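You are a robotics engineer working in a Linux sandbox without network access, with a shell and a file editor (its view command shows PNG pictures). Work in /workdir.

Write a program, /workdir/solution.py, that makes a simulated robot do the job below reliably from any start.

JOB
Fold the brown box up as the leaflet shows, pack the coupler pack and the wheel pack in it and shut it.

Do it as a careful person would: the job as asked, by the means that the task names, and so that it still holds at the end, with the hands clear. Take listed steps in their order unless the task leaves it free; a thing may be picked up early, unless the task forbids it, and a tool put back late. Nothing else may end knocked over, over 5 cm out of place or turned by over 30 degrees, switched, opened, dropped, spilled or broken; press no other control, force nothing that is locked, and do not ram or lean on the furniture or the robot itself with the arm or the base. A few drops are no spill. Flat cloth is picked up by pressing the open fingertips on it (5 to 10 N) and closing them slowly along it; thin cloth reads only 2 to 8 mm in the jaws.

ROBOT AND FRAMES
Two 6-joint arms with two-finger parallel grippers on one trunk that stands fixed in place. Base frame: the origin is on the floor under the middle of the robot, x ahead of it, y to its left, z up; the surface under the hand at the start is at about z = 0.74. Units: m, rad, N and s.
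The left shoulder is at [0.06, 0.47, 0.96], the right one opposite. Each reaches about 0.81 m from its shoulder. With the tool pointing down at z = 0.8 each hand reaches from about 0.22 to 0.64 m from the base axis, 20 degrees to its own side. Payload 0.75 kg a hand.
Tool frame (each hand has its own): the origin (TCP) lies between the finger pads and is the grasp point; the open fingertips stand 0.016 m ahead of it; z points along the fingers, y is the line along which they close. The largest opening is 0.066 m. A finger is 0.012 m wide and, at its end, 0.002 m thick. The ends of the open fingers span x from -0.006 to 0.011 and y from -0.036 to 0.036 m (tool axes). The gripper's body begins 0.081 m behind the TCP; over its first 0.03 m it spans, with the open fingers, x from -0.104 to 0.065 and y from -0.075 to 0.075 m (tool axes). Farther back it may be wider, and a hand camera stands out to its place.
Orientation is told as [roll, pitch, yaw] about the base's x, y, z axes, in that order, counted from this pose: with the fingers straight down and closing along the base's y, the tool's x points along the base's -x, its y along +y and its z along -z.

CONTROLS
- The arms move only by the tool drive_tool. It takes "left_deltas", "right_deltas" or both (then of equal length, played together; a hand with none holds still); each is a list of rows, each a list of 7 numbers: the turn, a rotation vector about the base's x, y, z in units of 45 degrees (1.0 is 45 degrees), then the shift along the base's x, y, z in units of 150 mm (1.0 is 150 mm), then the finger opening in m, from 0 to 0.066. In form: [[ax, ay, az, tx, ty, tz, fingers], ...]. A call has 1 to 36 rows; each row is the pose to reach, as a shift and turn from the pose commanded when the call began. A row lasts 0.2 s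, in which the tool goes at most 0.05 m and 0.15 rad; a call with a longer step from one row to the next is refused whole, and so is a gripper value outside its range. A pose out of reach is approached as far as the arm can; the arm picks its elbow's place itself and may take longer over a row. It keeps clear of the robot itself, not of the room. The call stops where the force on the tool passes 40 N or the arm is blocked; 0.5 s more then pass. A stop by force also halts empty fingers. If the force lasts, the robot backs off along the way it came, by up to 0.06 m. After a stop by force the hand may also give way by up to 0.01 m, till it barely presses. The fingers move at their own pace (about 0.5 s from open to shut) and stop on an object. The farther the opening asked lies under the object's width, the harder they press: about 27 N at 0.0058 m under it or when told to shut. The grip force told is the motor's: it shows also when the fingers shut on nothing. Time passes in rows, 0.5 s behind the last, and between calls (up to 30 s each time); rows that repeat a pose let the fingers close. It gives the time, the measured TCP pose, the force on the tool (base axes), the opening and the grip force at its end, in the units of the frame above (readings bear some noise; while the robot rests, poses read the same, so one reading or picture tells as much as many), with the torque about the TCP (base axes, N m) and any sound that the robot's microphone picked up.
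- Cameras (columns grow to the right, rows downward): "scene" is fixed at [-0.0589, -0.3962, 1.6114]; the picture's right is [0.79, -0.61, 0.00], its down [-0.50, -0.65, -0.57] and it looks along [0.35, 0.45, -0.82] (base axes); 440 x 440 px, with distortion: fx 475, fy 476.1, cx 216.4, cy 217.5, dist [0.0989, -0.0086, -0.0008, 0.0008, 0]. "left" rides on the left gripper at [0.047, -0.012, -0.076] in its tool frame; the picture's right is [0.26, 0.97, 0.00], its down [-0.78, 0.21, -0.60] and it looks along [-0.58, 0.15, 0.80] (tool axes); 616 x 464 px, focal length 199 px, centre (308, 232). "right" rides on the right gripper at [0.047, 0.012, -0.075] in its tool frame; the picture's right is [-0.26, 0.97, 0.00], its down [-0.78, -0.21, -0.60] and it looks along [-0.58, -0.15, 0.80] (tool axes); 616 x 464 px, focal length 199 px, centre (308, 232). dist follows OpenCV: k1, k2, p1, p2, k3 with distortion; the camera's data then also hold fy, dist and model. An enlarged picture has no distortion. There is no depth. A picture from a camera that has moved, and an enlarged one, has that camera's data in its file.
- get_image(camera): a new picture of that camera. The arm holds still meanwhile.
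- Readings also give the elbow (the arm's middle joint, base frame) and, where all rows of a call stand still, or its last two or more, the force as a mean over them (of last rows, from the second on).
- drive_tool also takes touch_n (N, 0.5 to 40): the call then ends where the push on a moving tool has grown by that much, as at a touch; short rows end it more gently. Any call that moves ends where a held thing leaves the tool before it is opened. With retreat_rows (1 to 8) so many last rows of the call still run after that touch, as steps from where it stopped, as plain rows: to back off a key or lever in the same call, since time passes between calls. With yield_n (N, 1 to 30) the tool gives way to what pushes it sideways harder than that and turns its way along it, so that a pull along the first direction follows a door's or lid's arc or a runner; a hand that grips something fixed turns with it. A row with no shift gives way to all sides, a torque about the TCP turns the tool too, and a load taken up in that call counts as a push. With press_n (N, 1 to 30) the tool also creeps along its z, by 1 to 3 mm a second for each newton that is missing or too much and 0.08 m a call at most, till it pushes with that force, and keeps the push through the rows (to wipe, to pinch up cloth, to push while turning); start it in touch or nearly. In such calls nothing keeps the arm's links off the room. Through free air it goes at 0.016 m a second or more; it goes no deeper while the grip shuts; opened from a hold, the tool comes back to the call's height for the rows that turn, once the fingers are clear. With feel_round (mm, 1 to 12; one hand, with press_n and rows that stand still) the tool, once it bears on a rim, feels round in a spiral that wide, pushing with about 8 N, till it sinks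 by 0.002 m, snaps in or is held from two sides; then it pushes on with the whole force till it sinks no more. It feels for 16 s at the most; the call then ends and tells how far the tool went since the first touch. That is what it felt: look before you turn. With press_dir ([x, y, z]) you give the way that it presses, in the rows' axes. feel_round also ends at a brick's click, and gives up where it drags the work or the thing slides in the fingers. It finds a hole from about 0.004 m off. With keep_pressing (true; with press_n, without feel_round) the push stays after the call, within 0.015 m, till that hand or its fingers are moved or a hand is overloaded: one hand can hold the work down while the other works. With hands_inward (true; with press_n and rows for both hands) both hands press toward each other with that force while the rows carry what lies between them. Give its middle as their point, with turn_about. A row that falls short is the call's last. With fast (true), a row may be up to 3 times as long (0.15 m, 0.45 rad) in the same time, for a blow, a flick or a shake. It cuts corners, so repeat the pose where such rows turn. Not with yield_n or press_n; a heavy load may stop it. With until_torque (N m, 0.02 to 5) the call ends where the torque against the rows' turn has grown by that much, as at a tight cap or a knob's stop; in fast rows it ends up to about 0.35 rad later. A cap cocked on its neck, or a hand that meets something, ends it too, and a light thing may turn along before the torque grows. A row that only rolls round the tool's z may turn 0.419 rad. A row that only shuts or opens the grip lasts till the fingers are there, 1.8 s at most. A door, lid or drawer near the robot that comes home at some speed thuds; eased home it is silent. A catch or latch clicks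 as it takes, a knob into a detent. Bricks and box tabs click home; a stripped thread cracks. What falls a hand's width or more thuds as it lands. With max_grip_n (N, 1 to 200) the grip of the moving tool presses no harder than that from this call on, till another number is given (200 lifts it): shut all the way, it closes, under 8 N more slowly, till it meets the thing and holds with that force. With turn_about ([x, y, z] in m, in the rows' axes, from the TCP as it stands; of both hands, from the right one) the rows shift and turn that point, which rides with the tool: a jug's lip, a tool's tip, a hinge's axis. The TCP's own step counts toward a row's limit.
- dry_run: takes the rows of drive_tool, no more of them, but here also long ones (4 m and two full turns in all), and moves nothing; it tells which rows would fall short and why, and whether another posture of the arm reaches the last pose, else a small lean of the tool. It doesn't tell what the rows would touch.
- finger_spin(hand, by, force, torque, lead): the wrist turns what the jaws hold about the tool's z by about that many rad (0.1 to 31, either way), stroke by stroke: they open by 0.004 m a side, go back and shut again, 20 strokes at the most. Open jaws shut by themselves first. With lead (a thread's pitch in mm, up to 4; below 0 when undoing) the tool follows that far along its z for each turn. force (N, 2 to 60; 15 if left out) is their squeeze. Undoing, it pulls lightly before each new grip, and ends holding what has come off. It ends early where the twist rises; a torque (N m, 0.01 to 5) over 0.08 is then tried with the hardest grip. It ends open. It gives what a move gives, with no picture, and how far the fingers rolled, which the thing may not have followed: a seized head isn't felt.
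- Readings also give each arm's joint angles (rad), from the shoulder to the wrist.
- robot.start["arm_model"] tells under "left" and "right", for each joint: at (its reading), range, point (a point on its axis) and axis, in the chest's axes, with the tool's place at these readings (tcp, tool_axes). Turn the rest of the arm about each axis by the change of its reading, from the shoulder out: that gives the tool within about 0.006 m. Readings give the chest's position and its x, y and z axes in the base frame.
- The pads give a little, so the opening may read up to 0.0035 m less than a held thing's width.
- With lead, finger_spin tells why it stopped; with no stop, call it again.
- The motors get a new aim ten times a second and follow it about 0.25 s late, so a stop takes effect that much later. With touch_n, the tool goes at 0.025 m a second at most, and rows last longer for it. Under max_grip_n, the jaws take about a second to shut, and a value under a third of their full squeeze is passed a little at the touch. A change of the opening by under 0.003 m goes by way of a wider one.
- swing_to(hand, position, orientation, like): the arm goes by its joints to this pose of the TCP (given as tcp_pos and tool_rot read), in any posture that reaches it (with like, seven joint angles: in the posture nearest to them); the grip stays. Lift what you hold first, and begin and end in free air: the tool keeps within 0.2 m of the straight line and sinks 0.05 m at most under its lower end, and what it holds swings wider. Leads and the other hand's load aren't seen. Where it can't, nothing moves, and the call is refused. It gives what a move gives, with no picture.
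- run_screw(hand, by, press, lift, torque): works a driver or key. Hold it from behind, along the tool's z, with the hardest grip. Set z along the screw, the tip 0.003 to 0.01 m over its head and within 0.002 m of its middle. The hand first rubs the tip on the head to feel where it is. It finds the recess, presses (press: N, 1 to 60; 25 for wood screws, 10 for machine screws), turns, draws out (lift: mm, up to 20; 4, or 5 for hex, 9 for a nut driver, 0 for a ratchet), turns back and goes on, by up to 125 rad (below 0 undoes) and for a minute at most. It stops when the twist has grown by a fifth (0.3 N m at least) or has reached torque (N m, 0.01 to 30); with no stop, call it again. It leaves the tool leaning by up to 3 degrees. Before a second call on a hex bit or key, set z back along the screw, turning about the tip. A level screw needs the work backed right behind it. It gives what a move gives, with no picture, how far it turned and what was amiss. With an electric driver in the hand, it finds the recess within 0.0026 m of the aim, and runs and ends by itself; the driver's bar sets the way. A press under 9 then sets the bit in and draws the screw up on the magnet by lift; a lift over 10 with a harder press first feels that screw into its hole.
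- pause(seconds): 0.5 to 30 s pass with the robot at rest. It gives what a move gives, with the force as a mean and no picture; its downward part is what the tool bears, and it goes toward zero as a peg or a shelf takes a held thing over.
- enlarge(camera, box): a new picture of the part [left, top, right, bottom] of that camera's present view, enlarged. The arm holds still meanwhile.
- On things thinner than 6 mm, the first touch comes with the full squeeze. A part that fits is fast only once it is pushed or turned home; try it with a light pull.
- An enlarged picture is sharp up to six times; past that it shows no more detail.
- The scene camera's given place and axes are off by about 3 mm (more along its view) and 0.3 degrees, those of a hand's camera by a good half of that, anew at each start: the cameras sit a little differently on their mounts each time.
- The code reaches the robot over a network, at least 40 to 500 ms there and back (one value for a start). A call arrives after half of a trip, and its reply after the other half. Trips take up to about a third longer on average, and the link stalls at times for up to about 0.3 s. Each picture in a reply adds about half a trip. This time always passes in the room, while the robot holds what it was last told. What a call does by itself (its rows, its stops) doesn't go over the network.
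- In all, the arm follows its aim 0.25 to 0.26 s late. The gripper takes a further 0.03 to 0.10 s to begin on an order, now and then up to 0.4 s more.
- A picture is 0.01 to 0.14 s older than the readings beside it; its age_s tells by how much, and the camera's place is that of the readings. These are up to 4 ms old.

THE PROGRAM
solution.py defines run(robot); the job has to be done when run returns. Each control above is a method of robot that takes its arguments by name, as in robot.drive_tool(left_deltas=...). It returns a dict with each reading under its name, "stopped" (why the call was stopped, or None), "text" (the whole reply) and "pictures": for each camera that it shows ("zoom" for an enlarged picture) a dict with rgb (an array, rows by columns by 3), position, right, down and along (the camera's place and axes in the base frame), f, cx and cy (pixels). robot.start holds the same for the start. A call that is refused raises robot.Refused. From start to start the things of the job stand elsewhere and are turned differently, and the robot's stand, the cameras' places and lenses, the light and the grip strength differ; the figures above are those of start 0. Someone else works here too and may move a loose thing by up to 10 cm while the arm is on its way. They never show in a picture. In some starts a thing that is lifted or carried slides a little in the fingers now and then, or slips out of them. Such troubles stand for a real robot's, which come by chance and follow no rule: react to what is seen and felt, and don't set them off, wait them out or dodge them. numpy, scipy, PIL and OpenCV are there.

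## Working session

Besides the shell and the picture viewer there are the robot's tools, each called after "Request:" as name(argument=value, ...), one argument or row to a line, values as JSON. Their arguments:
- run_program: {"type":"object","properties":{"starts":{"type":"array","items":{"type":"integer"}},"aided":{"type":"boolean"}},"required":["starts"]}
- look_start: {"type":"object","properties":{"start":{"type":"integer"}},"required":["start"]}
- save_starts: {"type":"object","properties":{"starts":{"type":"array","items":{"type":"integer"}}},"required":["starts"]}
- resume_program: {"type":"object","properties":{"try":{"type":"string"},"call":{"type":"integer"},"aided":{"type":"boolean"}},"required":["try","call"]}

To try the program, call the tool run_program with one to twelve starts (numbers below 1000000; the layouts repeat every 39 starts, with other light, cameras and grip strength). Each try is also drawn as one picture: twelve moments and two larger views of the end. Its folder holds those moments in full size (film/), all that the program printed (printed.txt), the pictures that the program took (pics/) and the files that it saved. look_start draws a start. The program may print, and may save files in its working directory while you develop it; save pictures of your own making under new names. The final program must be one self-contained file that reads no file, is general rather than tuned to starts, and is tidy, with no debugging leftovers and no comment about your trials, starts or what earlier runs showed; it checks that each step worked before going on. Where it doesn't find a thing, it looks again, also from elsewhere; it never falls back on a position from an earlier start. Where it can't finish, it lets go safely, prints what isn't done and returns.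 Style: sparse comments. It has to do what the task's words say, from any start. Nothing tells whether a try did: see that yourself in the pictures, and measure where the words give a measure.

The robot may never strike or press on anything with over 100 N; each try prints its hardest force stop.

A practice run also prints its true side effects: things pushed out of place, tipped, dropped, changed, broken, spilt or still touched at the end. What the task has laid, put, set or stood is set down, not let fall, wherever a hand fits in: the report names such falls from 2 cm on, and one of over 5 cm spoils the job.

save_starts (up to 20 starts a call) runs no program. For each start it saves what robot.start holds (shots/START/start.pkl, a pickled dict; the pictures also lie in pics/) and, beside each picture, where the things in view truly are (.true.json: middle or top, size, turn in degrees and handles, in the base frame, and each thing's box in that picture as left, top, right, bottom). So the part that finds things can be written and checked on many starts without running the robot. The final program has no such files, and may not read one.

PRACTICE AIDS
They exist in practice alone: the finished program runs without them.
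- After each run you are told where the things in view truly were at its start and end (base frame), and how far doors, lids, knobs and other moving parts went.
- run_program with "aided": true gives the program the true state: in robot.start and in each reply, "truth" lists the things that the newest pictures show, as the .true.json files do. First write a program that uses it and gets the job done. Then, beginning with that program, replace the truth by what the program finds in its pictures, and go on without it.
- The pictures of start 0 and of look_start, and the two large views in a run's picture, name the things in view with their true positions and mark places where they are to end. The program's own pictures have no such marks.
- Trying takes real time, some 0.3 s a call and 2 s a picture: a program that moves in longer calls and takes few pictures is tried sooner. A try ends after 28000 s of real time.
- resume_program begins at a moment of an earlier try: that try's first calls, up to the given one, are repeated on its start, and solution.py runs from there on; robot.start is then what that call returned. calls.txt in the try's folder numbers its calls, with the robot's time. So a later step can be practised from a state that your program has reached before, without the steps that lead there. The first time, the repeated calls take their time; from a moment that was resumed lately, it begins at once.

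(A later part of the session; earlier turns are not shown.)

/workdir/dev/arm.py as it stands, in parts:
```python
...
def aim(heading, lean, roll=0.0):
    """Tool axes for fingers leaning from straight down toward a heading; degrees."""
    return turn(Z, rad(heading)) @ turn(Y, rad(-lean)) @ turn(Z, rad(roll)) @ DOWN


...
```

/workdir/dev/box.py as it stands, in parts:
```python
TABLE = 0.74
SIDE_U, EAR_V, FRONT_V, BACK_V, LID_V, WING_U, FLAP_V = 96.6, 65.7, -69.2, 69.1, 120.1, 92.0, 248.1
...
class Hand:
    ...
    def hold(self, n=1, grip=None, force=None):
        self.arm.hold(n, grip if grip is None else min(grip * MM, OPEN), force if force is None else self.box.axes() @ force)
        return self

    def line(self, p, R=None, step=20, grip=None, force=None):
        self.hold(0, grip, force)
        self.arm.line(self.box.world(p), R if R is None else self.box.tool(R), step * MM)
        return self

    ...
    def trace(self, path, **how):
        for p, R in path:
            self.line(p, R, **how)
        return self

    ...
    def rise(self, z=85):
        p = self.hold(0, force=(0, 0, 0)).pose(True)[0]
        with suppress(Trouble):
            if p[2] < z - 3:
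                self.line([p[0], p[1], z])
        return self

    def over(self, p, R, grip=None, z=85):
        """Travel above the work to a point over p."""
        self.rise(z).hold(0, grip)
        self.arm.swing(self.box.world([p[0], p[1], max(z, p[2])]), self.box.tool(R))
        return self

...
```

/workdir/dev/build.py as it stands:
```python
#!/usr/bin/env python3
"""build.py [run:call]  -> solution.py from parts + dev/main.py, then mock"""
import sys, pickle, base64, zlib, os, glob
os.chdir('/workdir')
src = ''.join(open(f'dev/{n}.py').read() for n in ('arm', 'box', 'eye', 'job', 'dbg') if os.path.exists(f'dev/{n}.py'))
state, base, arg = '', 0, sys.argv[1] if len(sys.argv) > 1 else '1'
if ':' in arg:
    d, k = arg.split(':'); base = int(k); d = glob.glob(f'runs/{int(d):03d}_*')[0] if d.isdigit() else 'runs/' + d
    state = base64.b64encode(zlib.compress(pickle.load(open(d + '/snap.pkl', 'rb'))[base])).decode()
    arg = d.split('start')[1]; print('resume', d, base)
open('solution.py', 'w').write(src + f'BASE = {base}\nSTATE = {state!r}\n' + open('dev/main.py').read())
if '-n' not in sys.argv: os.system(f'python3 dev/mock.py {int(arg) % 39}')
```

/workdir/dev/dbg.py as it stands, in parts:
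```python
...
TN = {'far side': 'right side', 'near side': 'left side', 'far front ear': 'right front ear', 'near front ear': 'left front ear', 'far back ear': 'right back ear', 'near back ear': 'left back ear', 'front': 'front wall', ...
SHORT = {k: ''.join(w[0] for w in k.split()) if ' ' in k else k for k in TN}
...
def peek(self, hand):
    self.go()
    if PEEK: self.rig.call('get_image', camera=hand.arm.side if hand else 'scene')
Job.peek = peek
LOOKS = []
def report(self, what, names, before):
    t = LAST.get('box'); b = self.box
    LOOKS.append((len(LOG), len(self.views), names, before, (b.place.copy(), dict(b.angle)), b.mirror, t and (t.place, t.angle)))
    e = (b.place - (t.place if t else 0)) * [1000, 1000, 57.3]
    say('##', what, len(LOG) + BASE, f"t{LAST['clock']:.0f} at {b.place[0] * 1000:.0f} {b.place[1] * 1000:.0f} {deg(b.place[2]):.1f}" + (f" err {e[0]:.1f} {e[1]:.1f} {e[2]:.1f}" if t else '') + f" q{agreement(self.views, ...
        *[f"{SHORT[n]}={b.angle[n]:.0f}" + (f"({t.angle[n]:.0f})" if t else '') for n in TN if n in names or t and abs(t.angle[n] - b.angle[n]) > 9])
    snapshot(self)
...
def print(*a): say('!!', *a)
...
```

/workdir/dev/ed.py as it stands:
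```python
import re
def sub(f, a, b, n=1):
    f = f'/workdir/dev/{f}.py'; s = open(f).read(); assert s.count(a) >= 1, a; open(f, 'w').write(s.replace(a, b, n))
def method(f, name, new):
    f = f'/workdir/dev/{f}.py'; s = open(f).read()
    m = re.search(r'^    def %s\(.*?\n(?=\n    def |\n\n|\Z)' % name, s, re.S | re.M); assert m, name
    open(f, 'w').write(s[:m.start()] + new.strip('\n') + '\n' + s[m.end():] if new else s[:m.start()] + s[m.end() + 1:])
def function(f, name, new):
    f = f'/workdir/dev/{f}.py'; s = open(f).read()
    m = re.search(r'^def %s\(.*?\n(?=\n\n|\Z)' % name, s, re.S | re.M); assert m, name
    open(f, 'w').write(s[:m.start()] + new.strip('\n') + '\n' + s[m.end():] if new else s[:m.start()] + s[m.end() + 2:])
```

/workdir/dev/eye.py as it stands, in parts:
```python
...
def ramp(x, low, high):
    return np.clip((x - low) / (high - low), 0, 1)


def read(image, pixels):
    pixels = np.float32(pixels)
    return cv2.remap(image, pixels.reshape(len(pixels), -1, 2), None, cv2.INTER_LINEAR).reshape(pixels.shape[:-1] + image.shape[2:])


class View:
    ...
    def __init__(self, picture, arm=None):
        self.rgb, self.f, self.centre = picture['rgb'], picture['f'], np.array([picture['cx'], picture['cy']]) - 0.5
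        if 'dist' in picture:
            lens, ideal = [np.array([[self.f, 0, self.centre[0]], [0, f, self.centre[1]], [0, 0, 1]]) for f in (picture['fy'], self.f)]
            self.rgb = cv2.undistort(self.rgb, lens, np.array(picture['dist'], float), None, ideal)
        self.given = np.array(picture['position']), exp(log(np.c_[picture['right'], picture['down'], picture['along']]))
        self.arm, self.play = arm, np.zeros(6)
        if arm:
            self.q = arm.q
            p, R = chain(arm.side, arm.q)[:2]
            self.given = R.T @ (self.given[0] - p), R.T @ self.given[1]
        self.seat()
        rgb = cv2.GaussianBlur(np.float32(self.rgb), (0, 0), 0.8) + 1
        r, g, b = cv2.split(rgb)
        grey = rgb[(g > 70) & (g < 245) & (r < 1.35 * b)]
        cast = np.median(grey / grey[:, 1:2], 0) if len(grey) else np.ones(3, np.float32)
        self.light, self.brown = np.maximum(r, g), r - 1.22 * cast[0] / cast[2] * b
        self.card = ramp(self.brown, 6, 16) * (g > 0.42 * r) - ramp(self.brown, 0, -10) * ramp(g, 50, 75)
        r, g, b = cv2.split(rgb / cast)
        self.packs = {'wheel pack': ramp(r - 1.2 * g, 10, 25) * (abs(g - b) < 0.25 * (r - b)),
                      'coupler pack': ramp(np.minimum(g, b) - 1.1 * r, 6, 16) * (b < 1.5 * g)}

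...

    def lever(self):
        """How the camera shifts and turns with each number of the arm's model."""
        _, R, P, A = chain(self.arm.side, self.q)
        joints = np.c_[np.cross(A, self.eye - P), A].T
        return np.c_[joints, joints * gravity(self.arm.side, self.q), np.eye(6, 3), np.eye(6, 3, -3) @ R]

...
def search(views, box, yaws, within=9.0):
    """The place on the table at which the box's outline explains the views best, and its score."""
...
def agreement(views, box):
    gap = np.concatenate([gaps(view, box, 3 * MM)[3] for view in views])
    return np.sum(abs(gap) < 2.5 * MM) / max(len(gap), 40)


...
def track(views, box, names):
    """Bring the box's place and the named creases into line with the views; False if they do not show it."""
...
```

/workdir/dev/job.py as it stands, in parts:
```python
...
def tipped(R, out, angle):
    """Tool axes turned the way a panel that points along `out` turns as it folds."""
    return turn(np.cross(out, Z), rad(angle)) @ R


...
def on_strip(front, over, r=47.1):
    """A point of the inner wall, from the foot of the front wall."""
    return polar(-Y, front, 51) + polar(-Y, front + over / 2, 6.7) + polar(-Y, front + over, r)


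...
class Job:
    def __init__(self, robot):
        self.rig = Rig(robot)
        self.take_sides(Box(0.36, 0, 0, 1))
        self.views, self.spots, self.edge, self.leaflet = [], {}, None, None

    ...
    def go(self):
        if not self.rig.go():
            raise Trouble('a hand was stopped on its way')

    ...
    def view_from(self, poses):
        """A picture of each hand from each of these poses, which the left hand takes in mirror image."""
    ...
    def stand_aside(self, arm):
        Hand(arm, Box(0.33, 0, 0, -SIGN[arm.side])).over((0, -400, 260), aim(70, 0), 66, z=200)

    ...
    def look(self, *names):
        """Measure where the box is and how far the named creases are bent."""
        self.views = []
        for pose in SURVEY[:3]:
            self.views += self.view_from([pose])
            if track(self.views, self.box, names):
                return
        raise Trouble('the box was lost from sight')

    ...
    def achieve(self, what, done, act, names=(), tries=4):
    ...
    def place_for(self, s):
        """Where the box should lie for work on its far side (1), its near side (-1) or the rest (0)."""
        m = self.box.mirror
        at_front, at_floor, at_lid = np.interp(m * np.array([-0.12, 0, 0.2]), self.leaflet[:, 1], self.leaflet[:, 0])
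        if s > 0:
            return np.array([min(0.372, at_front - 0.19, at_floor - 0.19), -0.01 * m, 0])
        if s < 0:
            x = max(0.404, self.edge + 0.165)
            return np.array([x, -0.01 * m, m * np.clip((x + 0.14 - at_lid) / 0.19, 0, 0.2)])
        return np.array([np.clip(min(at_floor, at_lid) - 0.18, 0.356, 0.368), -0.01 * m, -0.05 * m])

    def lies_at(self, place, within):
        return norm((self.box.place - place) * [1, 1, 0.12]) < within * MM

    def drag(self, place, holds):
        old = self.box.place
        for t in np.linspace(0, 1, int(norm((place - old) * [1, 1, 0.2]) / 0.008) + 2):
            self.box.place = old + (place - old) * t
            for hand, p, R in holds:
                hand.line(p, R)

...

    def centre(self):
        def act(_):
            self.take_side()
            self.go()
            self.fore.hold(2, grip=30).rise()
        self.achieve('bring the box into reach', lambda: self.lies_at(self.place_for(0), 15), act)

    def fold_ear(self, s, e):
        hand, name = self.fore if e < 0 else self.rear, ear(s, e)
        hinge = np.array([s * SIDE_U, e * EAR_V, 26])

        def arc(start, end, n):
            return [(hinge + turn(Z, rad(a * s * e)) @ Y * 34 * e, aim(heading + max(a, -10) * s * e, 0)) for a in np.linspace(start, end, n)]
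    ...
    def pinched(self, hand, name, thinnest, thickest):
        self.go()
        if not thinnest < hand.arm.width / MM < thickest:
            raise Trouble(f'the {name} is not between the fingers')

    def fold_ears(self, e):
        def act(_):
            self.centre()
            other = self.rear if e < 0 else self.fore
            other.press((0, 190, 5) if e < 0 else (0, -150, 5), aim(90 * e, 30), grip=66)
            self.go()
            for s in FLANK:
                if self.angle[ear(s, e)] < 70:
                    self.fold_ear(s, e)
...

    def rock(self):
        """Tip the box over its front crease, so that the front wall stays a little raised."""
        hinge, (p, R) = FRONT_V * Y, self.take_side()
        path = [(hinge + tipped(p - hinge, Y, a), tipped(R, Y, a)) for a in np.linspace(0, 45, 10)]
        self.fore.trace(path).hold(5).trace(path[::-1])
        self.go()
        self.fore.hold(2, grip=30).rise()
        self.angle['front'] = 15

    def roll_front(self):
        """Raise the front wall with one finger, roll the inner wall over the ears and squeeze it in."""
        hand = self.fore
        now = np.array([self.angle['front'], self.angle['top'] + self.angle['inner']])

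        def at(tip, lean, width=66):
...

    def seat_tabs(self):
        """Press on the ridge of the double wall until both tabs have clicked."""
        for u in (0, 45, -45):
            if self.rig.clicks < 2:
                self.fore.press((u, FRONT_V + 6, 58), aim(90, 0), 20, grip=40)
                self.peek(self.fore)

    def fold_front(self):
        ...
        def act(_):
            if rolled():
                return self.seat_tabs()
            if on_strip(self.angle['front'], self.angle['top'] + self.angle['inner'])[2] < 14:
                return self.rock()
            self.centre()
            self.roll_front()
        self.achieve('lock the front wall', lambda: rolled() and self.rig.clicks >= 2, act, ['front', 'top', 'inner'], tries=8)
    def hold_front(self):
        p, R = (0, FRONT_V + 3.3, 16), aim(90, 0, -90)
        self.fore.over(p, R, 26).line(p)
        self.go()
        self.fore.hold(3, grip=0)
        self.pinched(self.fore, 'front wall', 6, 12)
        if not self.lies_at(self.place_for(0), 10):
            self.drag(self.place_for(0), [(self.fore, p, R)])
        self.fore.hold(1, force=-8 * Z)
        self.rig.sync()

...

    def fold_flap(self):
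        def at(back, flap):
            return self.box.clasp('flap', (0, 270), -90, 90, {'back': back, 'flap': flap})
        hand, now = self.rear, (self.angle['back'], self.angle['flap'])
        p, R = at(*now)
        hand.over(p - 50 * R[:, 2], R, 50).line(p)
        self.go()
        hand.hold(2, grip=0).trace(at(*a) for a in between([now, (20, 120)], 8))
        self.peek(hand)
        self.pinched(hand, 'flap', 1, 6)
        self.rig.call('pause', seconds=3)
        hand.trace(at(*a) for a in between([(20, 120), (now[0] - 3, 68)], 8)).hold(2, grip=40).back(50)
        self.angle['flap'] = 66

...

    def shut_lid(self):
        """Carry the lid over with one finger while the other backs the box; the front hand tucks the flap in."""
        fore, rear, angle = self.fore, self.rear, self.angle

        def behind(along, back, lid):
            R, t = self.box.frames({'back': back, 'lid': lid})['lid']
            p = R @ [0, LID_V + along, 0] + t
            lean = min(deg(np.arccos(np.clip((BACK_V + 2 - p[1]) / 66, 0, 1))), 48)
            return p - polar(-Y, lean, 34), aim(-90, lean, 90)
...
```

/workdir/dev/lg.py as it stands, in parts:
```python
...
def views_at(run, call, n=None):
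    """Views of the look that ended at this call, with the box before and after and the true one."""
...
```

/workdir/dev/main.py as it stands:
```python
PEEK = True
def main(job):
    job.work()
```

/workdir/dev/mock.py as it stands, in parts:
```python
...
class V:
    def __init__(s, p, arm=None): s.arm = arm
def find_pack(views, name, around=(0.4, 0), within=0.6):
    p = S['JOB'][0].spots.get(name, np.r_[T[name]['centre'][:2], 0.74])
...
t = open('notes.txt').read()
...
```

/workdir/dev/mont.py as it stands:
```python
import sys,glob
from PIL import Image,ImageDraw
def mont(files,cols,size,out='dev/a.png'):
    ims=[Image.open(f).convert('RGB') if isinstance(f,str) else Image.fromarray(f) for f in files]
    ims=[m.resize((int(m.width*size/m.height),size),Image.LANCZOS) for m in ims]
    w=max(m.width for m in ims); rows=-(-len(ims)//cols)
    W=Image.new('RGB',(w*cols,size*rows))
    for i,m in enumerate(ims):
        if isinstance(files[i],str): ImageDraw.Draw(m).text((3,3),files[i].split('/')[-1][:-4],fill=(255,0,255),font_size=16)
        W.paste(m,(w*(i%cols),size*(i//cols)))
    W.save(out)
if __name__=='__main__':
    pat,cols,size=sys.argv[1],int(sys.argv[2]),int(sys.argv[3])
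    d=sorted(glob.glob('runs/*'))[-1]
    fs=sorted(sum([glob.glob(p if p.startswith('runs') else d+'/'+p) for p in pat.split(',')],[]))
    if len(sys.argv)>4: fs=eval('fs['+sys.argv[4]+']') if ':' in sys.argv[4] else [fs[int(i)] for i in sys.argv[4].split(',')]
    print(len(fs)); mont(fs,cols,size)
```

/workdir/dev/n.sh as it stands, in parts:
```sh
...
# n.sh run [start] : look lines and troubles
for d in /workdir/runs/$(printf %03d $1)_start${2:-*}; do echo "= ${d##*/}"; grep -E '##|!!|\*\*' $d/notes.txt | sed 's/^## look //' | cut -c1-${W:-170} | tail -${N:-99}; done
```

```bash
cd /workdir/dev && python3 - <<'E'
from ed import *
sub('eye', "self.light, self.brown = np.maximum(r, g), r - 1.22 * cast[0] / cast[2] * b",
 "unclipped = np.maximum(r, g * (1 + 0.14 * ramp(r, 240, 254)))\n        self.light, self.brown = np.maximum(r, g), unclipped - 1.22 * cast[0] / cast[2] * b")
sub('eye', "    def lever(self):", '''    def skip_floor(self, edge):
        """Short of the table's edge, brown may as well be the floor."""
        normal = np.cross(Y, [edge, 0, TABLE] - self.eye) @ self.axes
        rows, columns = np.indices(self.card.shape) - self.centre[::-1, None, None]
        self.card[columns * normal[0] + rows * normal[1] + self.f * normal[2] > 0] = 0

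    def lever(self):''')
sub('job', """            self.views += self.view_from([pose])
""", """            self.views += self.view_from([pose])
            for view in self.views:
                view.skip_floor(self.edge + 0.01)
""")
method('job', 'take_side', '''
    def take(self, name, p, R, thickness=(1, 5)):
        self.fore.over(p, R, 36).line(p)
        self.go()
        self.fore.hold(3, grip=0)
        self.pinched(self.fore, name, *thickness)
''')
method('job', 'centre', '''
    def centre(self):
        """Take the box by its near side and bring it to the middle."""
        def act(_):
            p, R = (-SIDE_U, -10, 14), aim(90, 3)
            self.stand_aside(self.rear.arm)
            self.take('near side', p, R)
            self.drag(self.place_for(0), [(self.fore, p, R)])
            self.go()
            self.fore.hold(2, grip=30).rise()
        self.achieve('bring the box into reach', lambda: self.lies_at(self.place_for(0), 15), act)
''')
method('job', 'rock', '''
    def rock(self):
        """Hold the box by an ear and tip it over its front crease, so that the front wall stays a little raised."""
        hinge, p, R = FRONT_V * Y, np.array([64, -EAR_V - 2, 16]), aim(90, 0, -90)
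        self.stand_aside(self.rear.arm)
        self.take('ear', p, R)
        path = [(hinge + tipped(p - hinge, Y, a), tipped(R, Y, a)) for a in np.linspace(0, 46, 10)]
        self.fore.trace(path).hold(5)
        self.peek(self.fore)
        self.fore.trace(path[::-1])
        self.go()
        self.fore.hold(2, grip=30).rise()
        self.angle['front'] = 15
''')
sub('job', """            if on_strip(self.angle['front'], self.angle['top'] + self.angle['inner'])[2] < 14:
                return self.rock()
            self.centre()
""", """            self.centre()
            if on_strip(self.angle['front'], self.angle['top'] + self.angle['inner'])[2] < 14:
                return self.rock()
""")
sub('job', """        self.fore.over(p, R, 26).line(p)
        self.go()
        self.fore.hold(3, grip=0)
        self.pinched(self.fore, 'front wall', 6, 12)
""", """        self.take('front wall', p, R, (6, 12))
""")
sub('mock', "    def __init__(s, p, arm=None): s.arm = arm", "    def __init__(s, p, arm=None): s.arm = arm\n    def skip_floor(s, e): pass")
E
cat > t6.py <<'E'
from lg import *
out = []
for c in (56, 78, 92, 108, 130):
    V, names, b0, b1, bt = views_at('051_start16', c)
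    for v in V: v.skip_floor(0.3)
    print(track(V[:2], b0, names), agreement(V[:2], b0), {n: (round(b0.angle[n]), round(bt.angle[n])) for n in names}, (b0.place - bt.place) * 1000)
mont([np.dstack([np.uint8(127 + 127 * v.card)] * 3) for v in V], 2, 300, 'a.png')
E
python3 t6.py; cd ..; python3 dev/build.py 15; python3 dev/build.py 2
```

```text
True 0.9473684210526315 {'near side': (-2, 4), 'near front ear': (2, 0), 'near back ear': (3, 0)} [ 3.1 -0.6  5.6]
True 0.8636363636363636 {} [ 3.2 -0.5  6.7]
True 0.8892508143322475 {'far front ear': (90, 84), 'near front ear': (87, 84), 'far side': (88, 88), 'near side': (91, 89)} [ 3.2 -0.3  5.3]
True 0.945054945054945 {'far back ear': (95, 151), 'near back ear': (-29, -31), 'far side': (89, 89), 'near side': (13, 89)} [3.2 0.7 5. ]
True 0.9671052631578947 {'far back ear': (89, 151), 'near back ear': (4, 4), 'far side': (89, 89), 'near side': (24, 92)} [ 2.8 -0.   3.5]
fold_side/raise_side:866 leaf -1@16/18
fold_side/raise_side:879 hands -6@13/15
fold_ears/fold_ear:921 platform -2@30/33
fold_ears/fold_ear:923 platform -2@2/34
fold_ears/fold_ear:921 leaf -3@16/19
fold_ears/fold_ear:923 leaf -3@0/34
fold_ears/fold_ear:921 platform -2@29/33
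fold_ears/fold_ear:923 platform -2@0/34
fold_front/roll_front:981 hands -4@4/5
fold_front/roll_front:986 hands -3@0/1
fold_lid/raise_back:1060 hands -4@15/36
fold_lid/let_go_front:1031 hands -4@0/24
fold_lid/fold_wing:1072 leaf -11@19/20
fold_lid/fold_wing:1074 leaf -11@0/31
 mock 558 s
fold_side/raise_side:879 hands -6@13/15
fold_ears/fold_ear:921 platform -2@29/33
fold_ears/fold_ear:923 platform -2@0/34
fold_front/roll_front:981 hands -4@4/5
fold_front/roll_front:986 hands -3@0/1
fold_lid/raise_back:1060 hands -4@15/36
fold_lid/let_go_front:1031 hands -4@0/24
 mock 535 s
```

```bash
cd /workdir && sed -i 's/self.edge + 0.165/self.edge + 0.172/' dev/job.py && python3 - <<'E'
import sys; sys.path.insert(0, '/workdir/dev')
from ed import *
sub('dbg', """*[f"{SHORT[n]}={b.angle[n]:.0f}" + (f"({t.angle[n]:.0f})" if t else '') for n in TN if n in names or t and abs(t.angle[n] - b.angle[n]) > 9])""",
"""*[w for w in [f"{SHORT[n]}={b.angle[n]:.0f}" + (f"({t.angle[n]:.0f})" if t and abs(t.angle[n] - b.angle[n]) > 3.5 else '') for n in TN if fresh(n, b.angle[n], t and t.angle[n])]])""")
sub('dbg', "LOOKS = []", """LOOKS, SAID = [], {}
def fresh(n, a, t):
    old = SAID.get(n, (0, 0))
    if abs(a - old[0]) > 5 or abs((t or 0) - old[1]) > 5: SAID[n] = a, t or 0; return True""")
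E
cat > dev/s.py <<'E'
#!/usr/bin/env python3
"""s.py run : one compact summary per start"""
import sys, glob, re, itertools
for d in sorted(glob.glob(f'/workdir/runs/{int(sys.argv[1]):03d}_start' + (sys.argv[2] if len(sys.argv) > 2 else '*'))):
    try: L = open(d + '/notes.txt').read().split('\n')
    except OSError: print(d, 'no notes'); continue
    acts, cur, odd, q = [], None, [], []
    for l in L:
        w = l.split()
        if len(w) > 2 and w[0].isdigit() and w[1][0] == 't' and w[2] in ('raise_side', 'fold_ear', 'rock', 'roll_front', 'seat_tabs', 'raise_back', 'fold_wing', 'fold_flap', 'carry', 'shut_lid', 'reopen', 'press_lid'): cur = w[2].split('_')[-1]
        elif len(w) > 2 and w[2] in ('act', 'take', 'locate') and not cur: cur = {'act': 'slide', 'take': 'centre', 'locate': 'locate'}[w[2]]
        if l.startswith('## look') or l.startswith('## survey'):
            acts.append((cur or w[1], w[2])); cur = None; q.append(float(re.search(r' q([\d.]+)', l)[1]))
        if '!!' in l: odd.append((w[0] if w[0] != '!!' else '') + l[l.index('!!') + 2:][:150])
    g = [(k, list(v)) for k, v in itertools.groupby(acts, lambda a: a[0])]
    last = [l for l in L if l.startswith('## look')][-1:] or ['']
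    print(d.split('/')[-1], 'DONE' if '## DONE' in L else 'FAILED', f'qmin {min(q, default=0)}', ' '.join(k + (f'x{len(v)}' if len(v) > 1 else '') + '@' + v[-1][1] for k, v in g))
    for o in odd[:8]: print('    ', o)
E
chmod +x dev/s.py; dev/s.py 51; python3 dev/build.py 1 | tail -1
```

```text
051_start1 DONE qmin 0.84 survey@18 slide@23 sidex2@47 slide@52 sidex2@72 slide@79 earx2@107 rock@114 front@135 tabs@140 back@151 wingx2@174 flap@185 carryx2@209 lid@225
051_start15 FAILED qmin 0.8 survey@18 carry@30 slide@35 sidex2@55 slidex2@65 sidex2@85 slide@92 earx2@120 rockx8@176
      Traceback run:1345 main:1355 work:1226 fold_front:1006 achieve:807 | Trouble('could not lock the front wall')
051_start16 FAILED qmin 0.62 survey@18 slide@23 sidex2@43 slide@48 sidex2@68 slide@78 earx5@130
     99 left hand out of reach, approached as far as the arm can: row 6 (row 6: the arm would meet the robot's body; short by 0.013 m and 
      While trying to turn the ears in: a hand was stopped on its way.
     100 left hand out of reach, approached as far as the arm can: row 1 (row 1: the arm would meet the robot's body; short by 0.006 m and 
      While trying to turn the ears in: the near back ear is not between the fingers.
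     117 stopped in row 35 (left hand): the force on the tool passed its limit at 40 N (the readings are from after the stop); the commande
      While trying to turn the ears in: a hand was stopped on its way.
      While trying to turn the ears in: the near back ear is not between the fingers.
      Traceback run:1345 main:1355 work:1225 fold_ears:936 achieve:807 | Trouble('could not turn the ears in')
051_start2 DONE qmin 0.86 survey@18 locate@23 slide@28 side@36 slide@41 side@53 slide@58 sidex2@78 slide@85 earx2@113 rockx4@141 front@160 tabs@165 back@176 wingx2@199 flap@210 carryx2@235 lid@251
 mock 534 s
```

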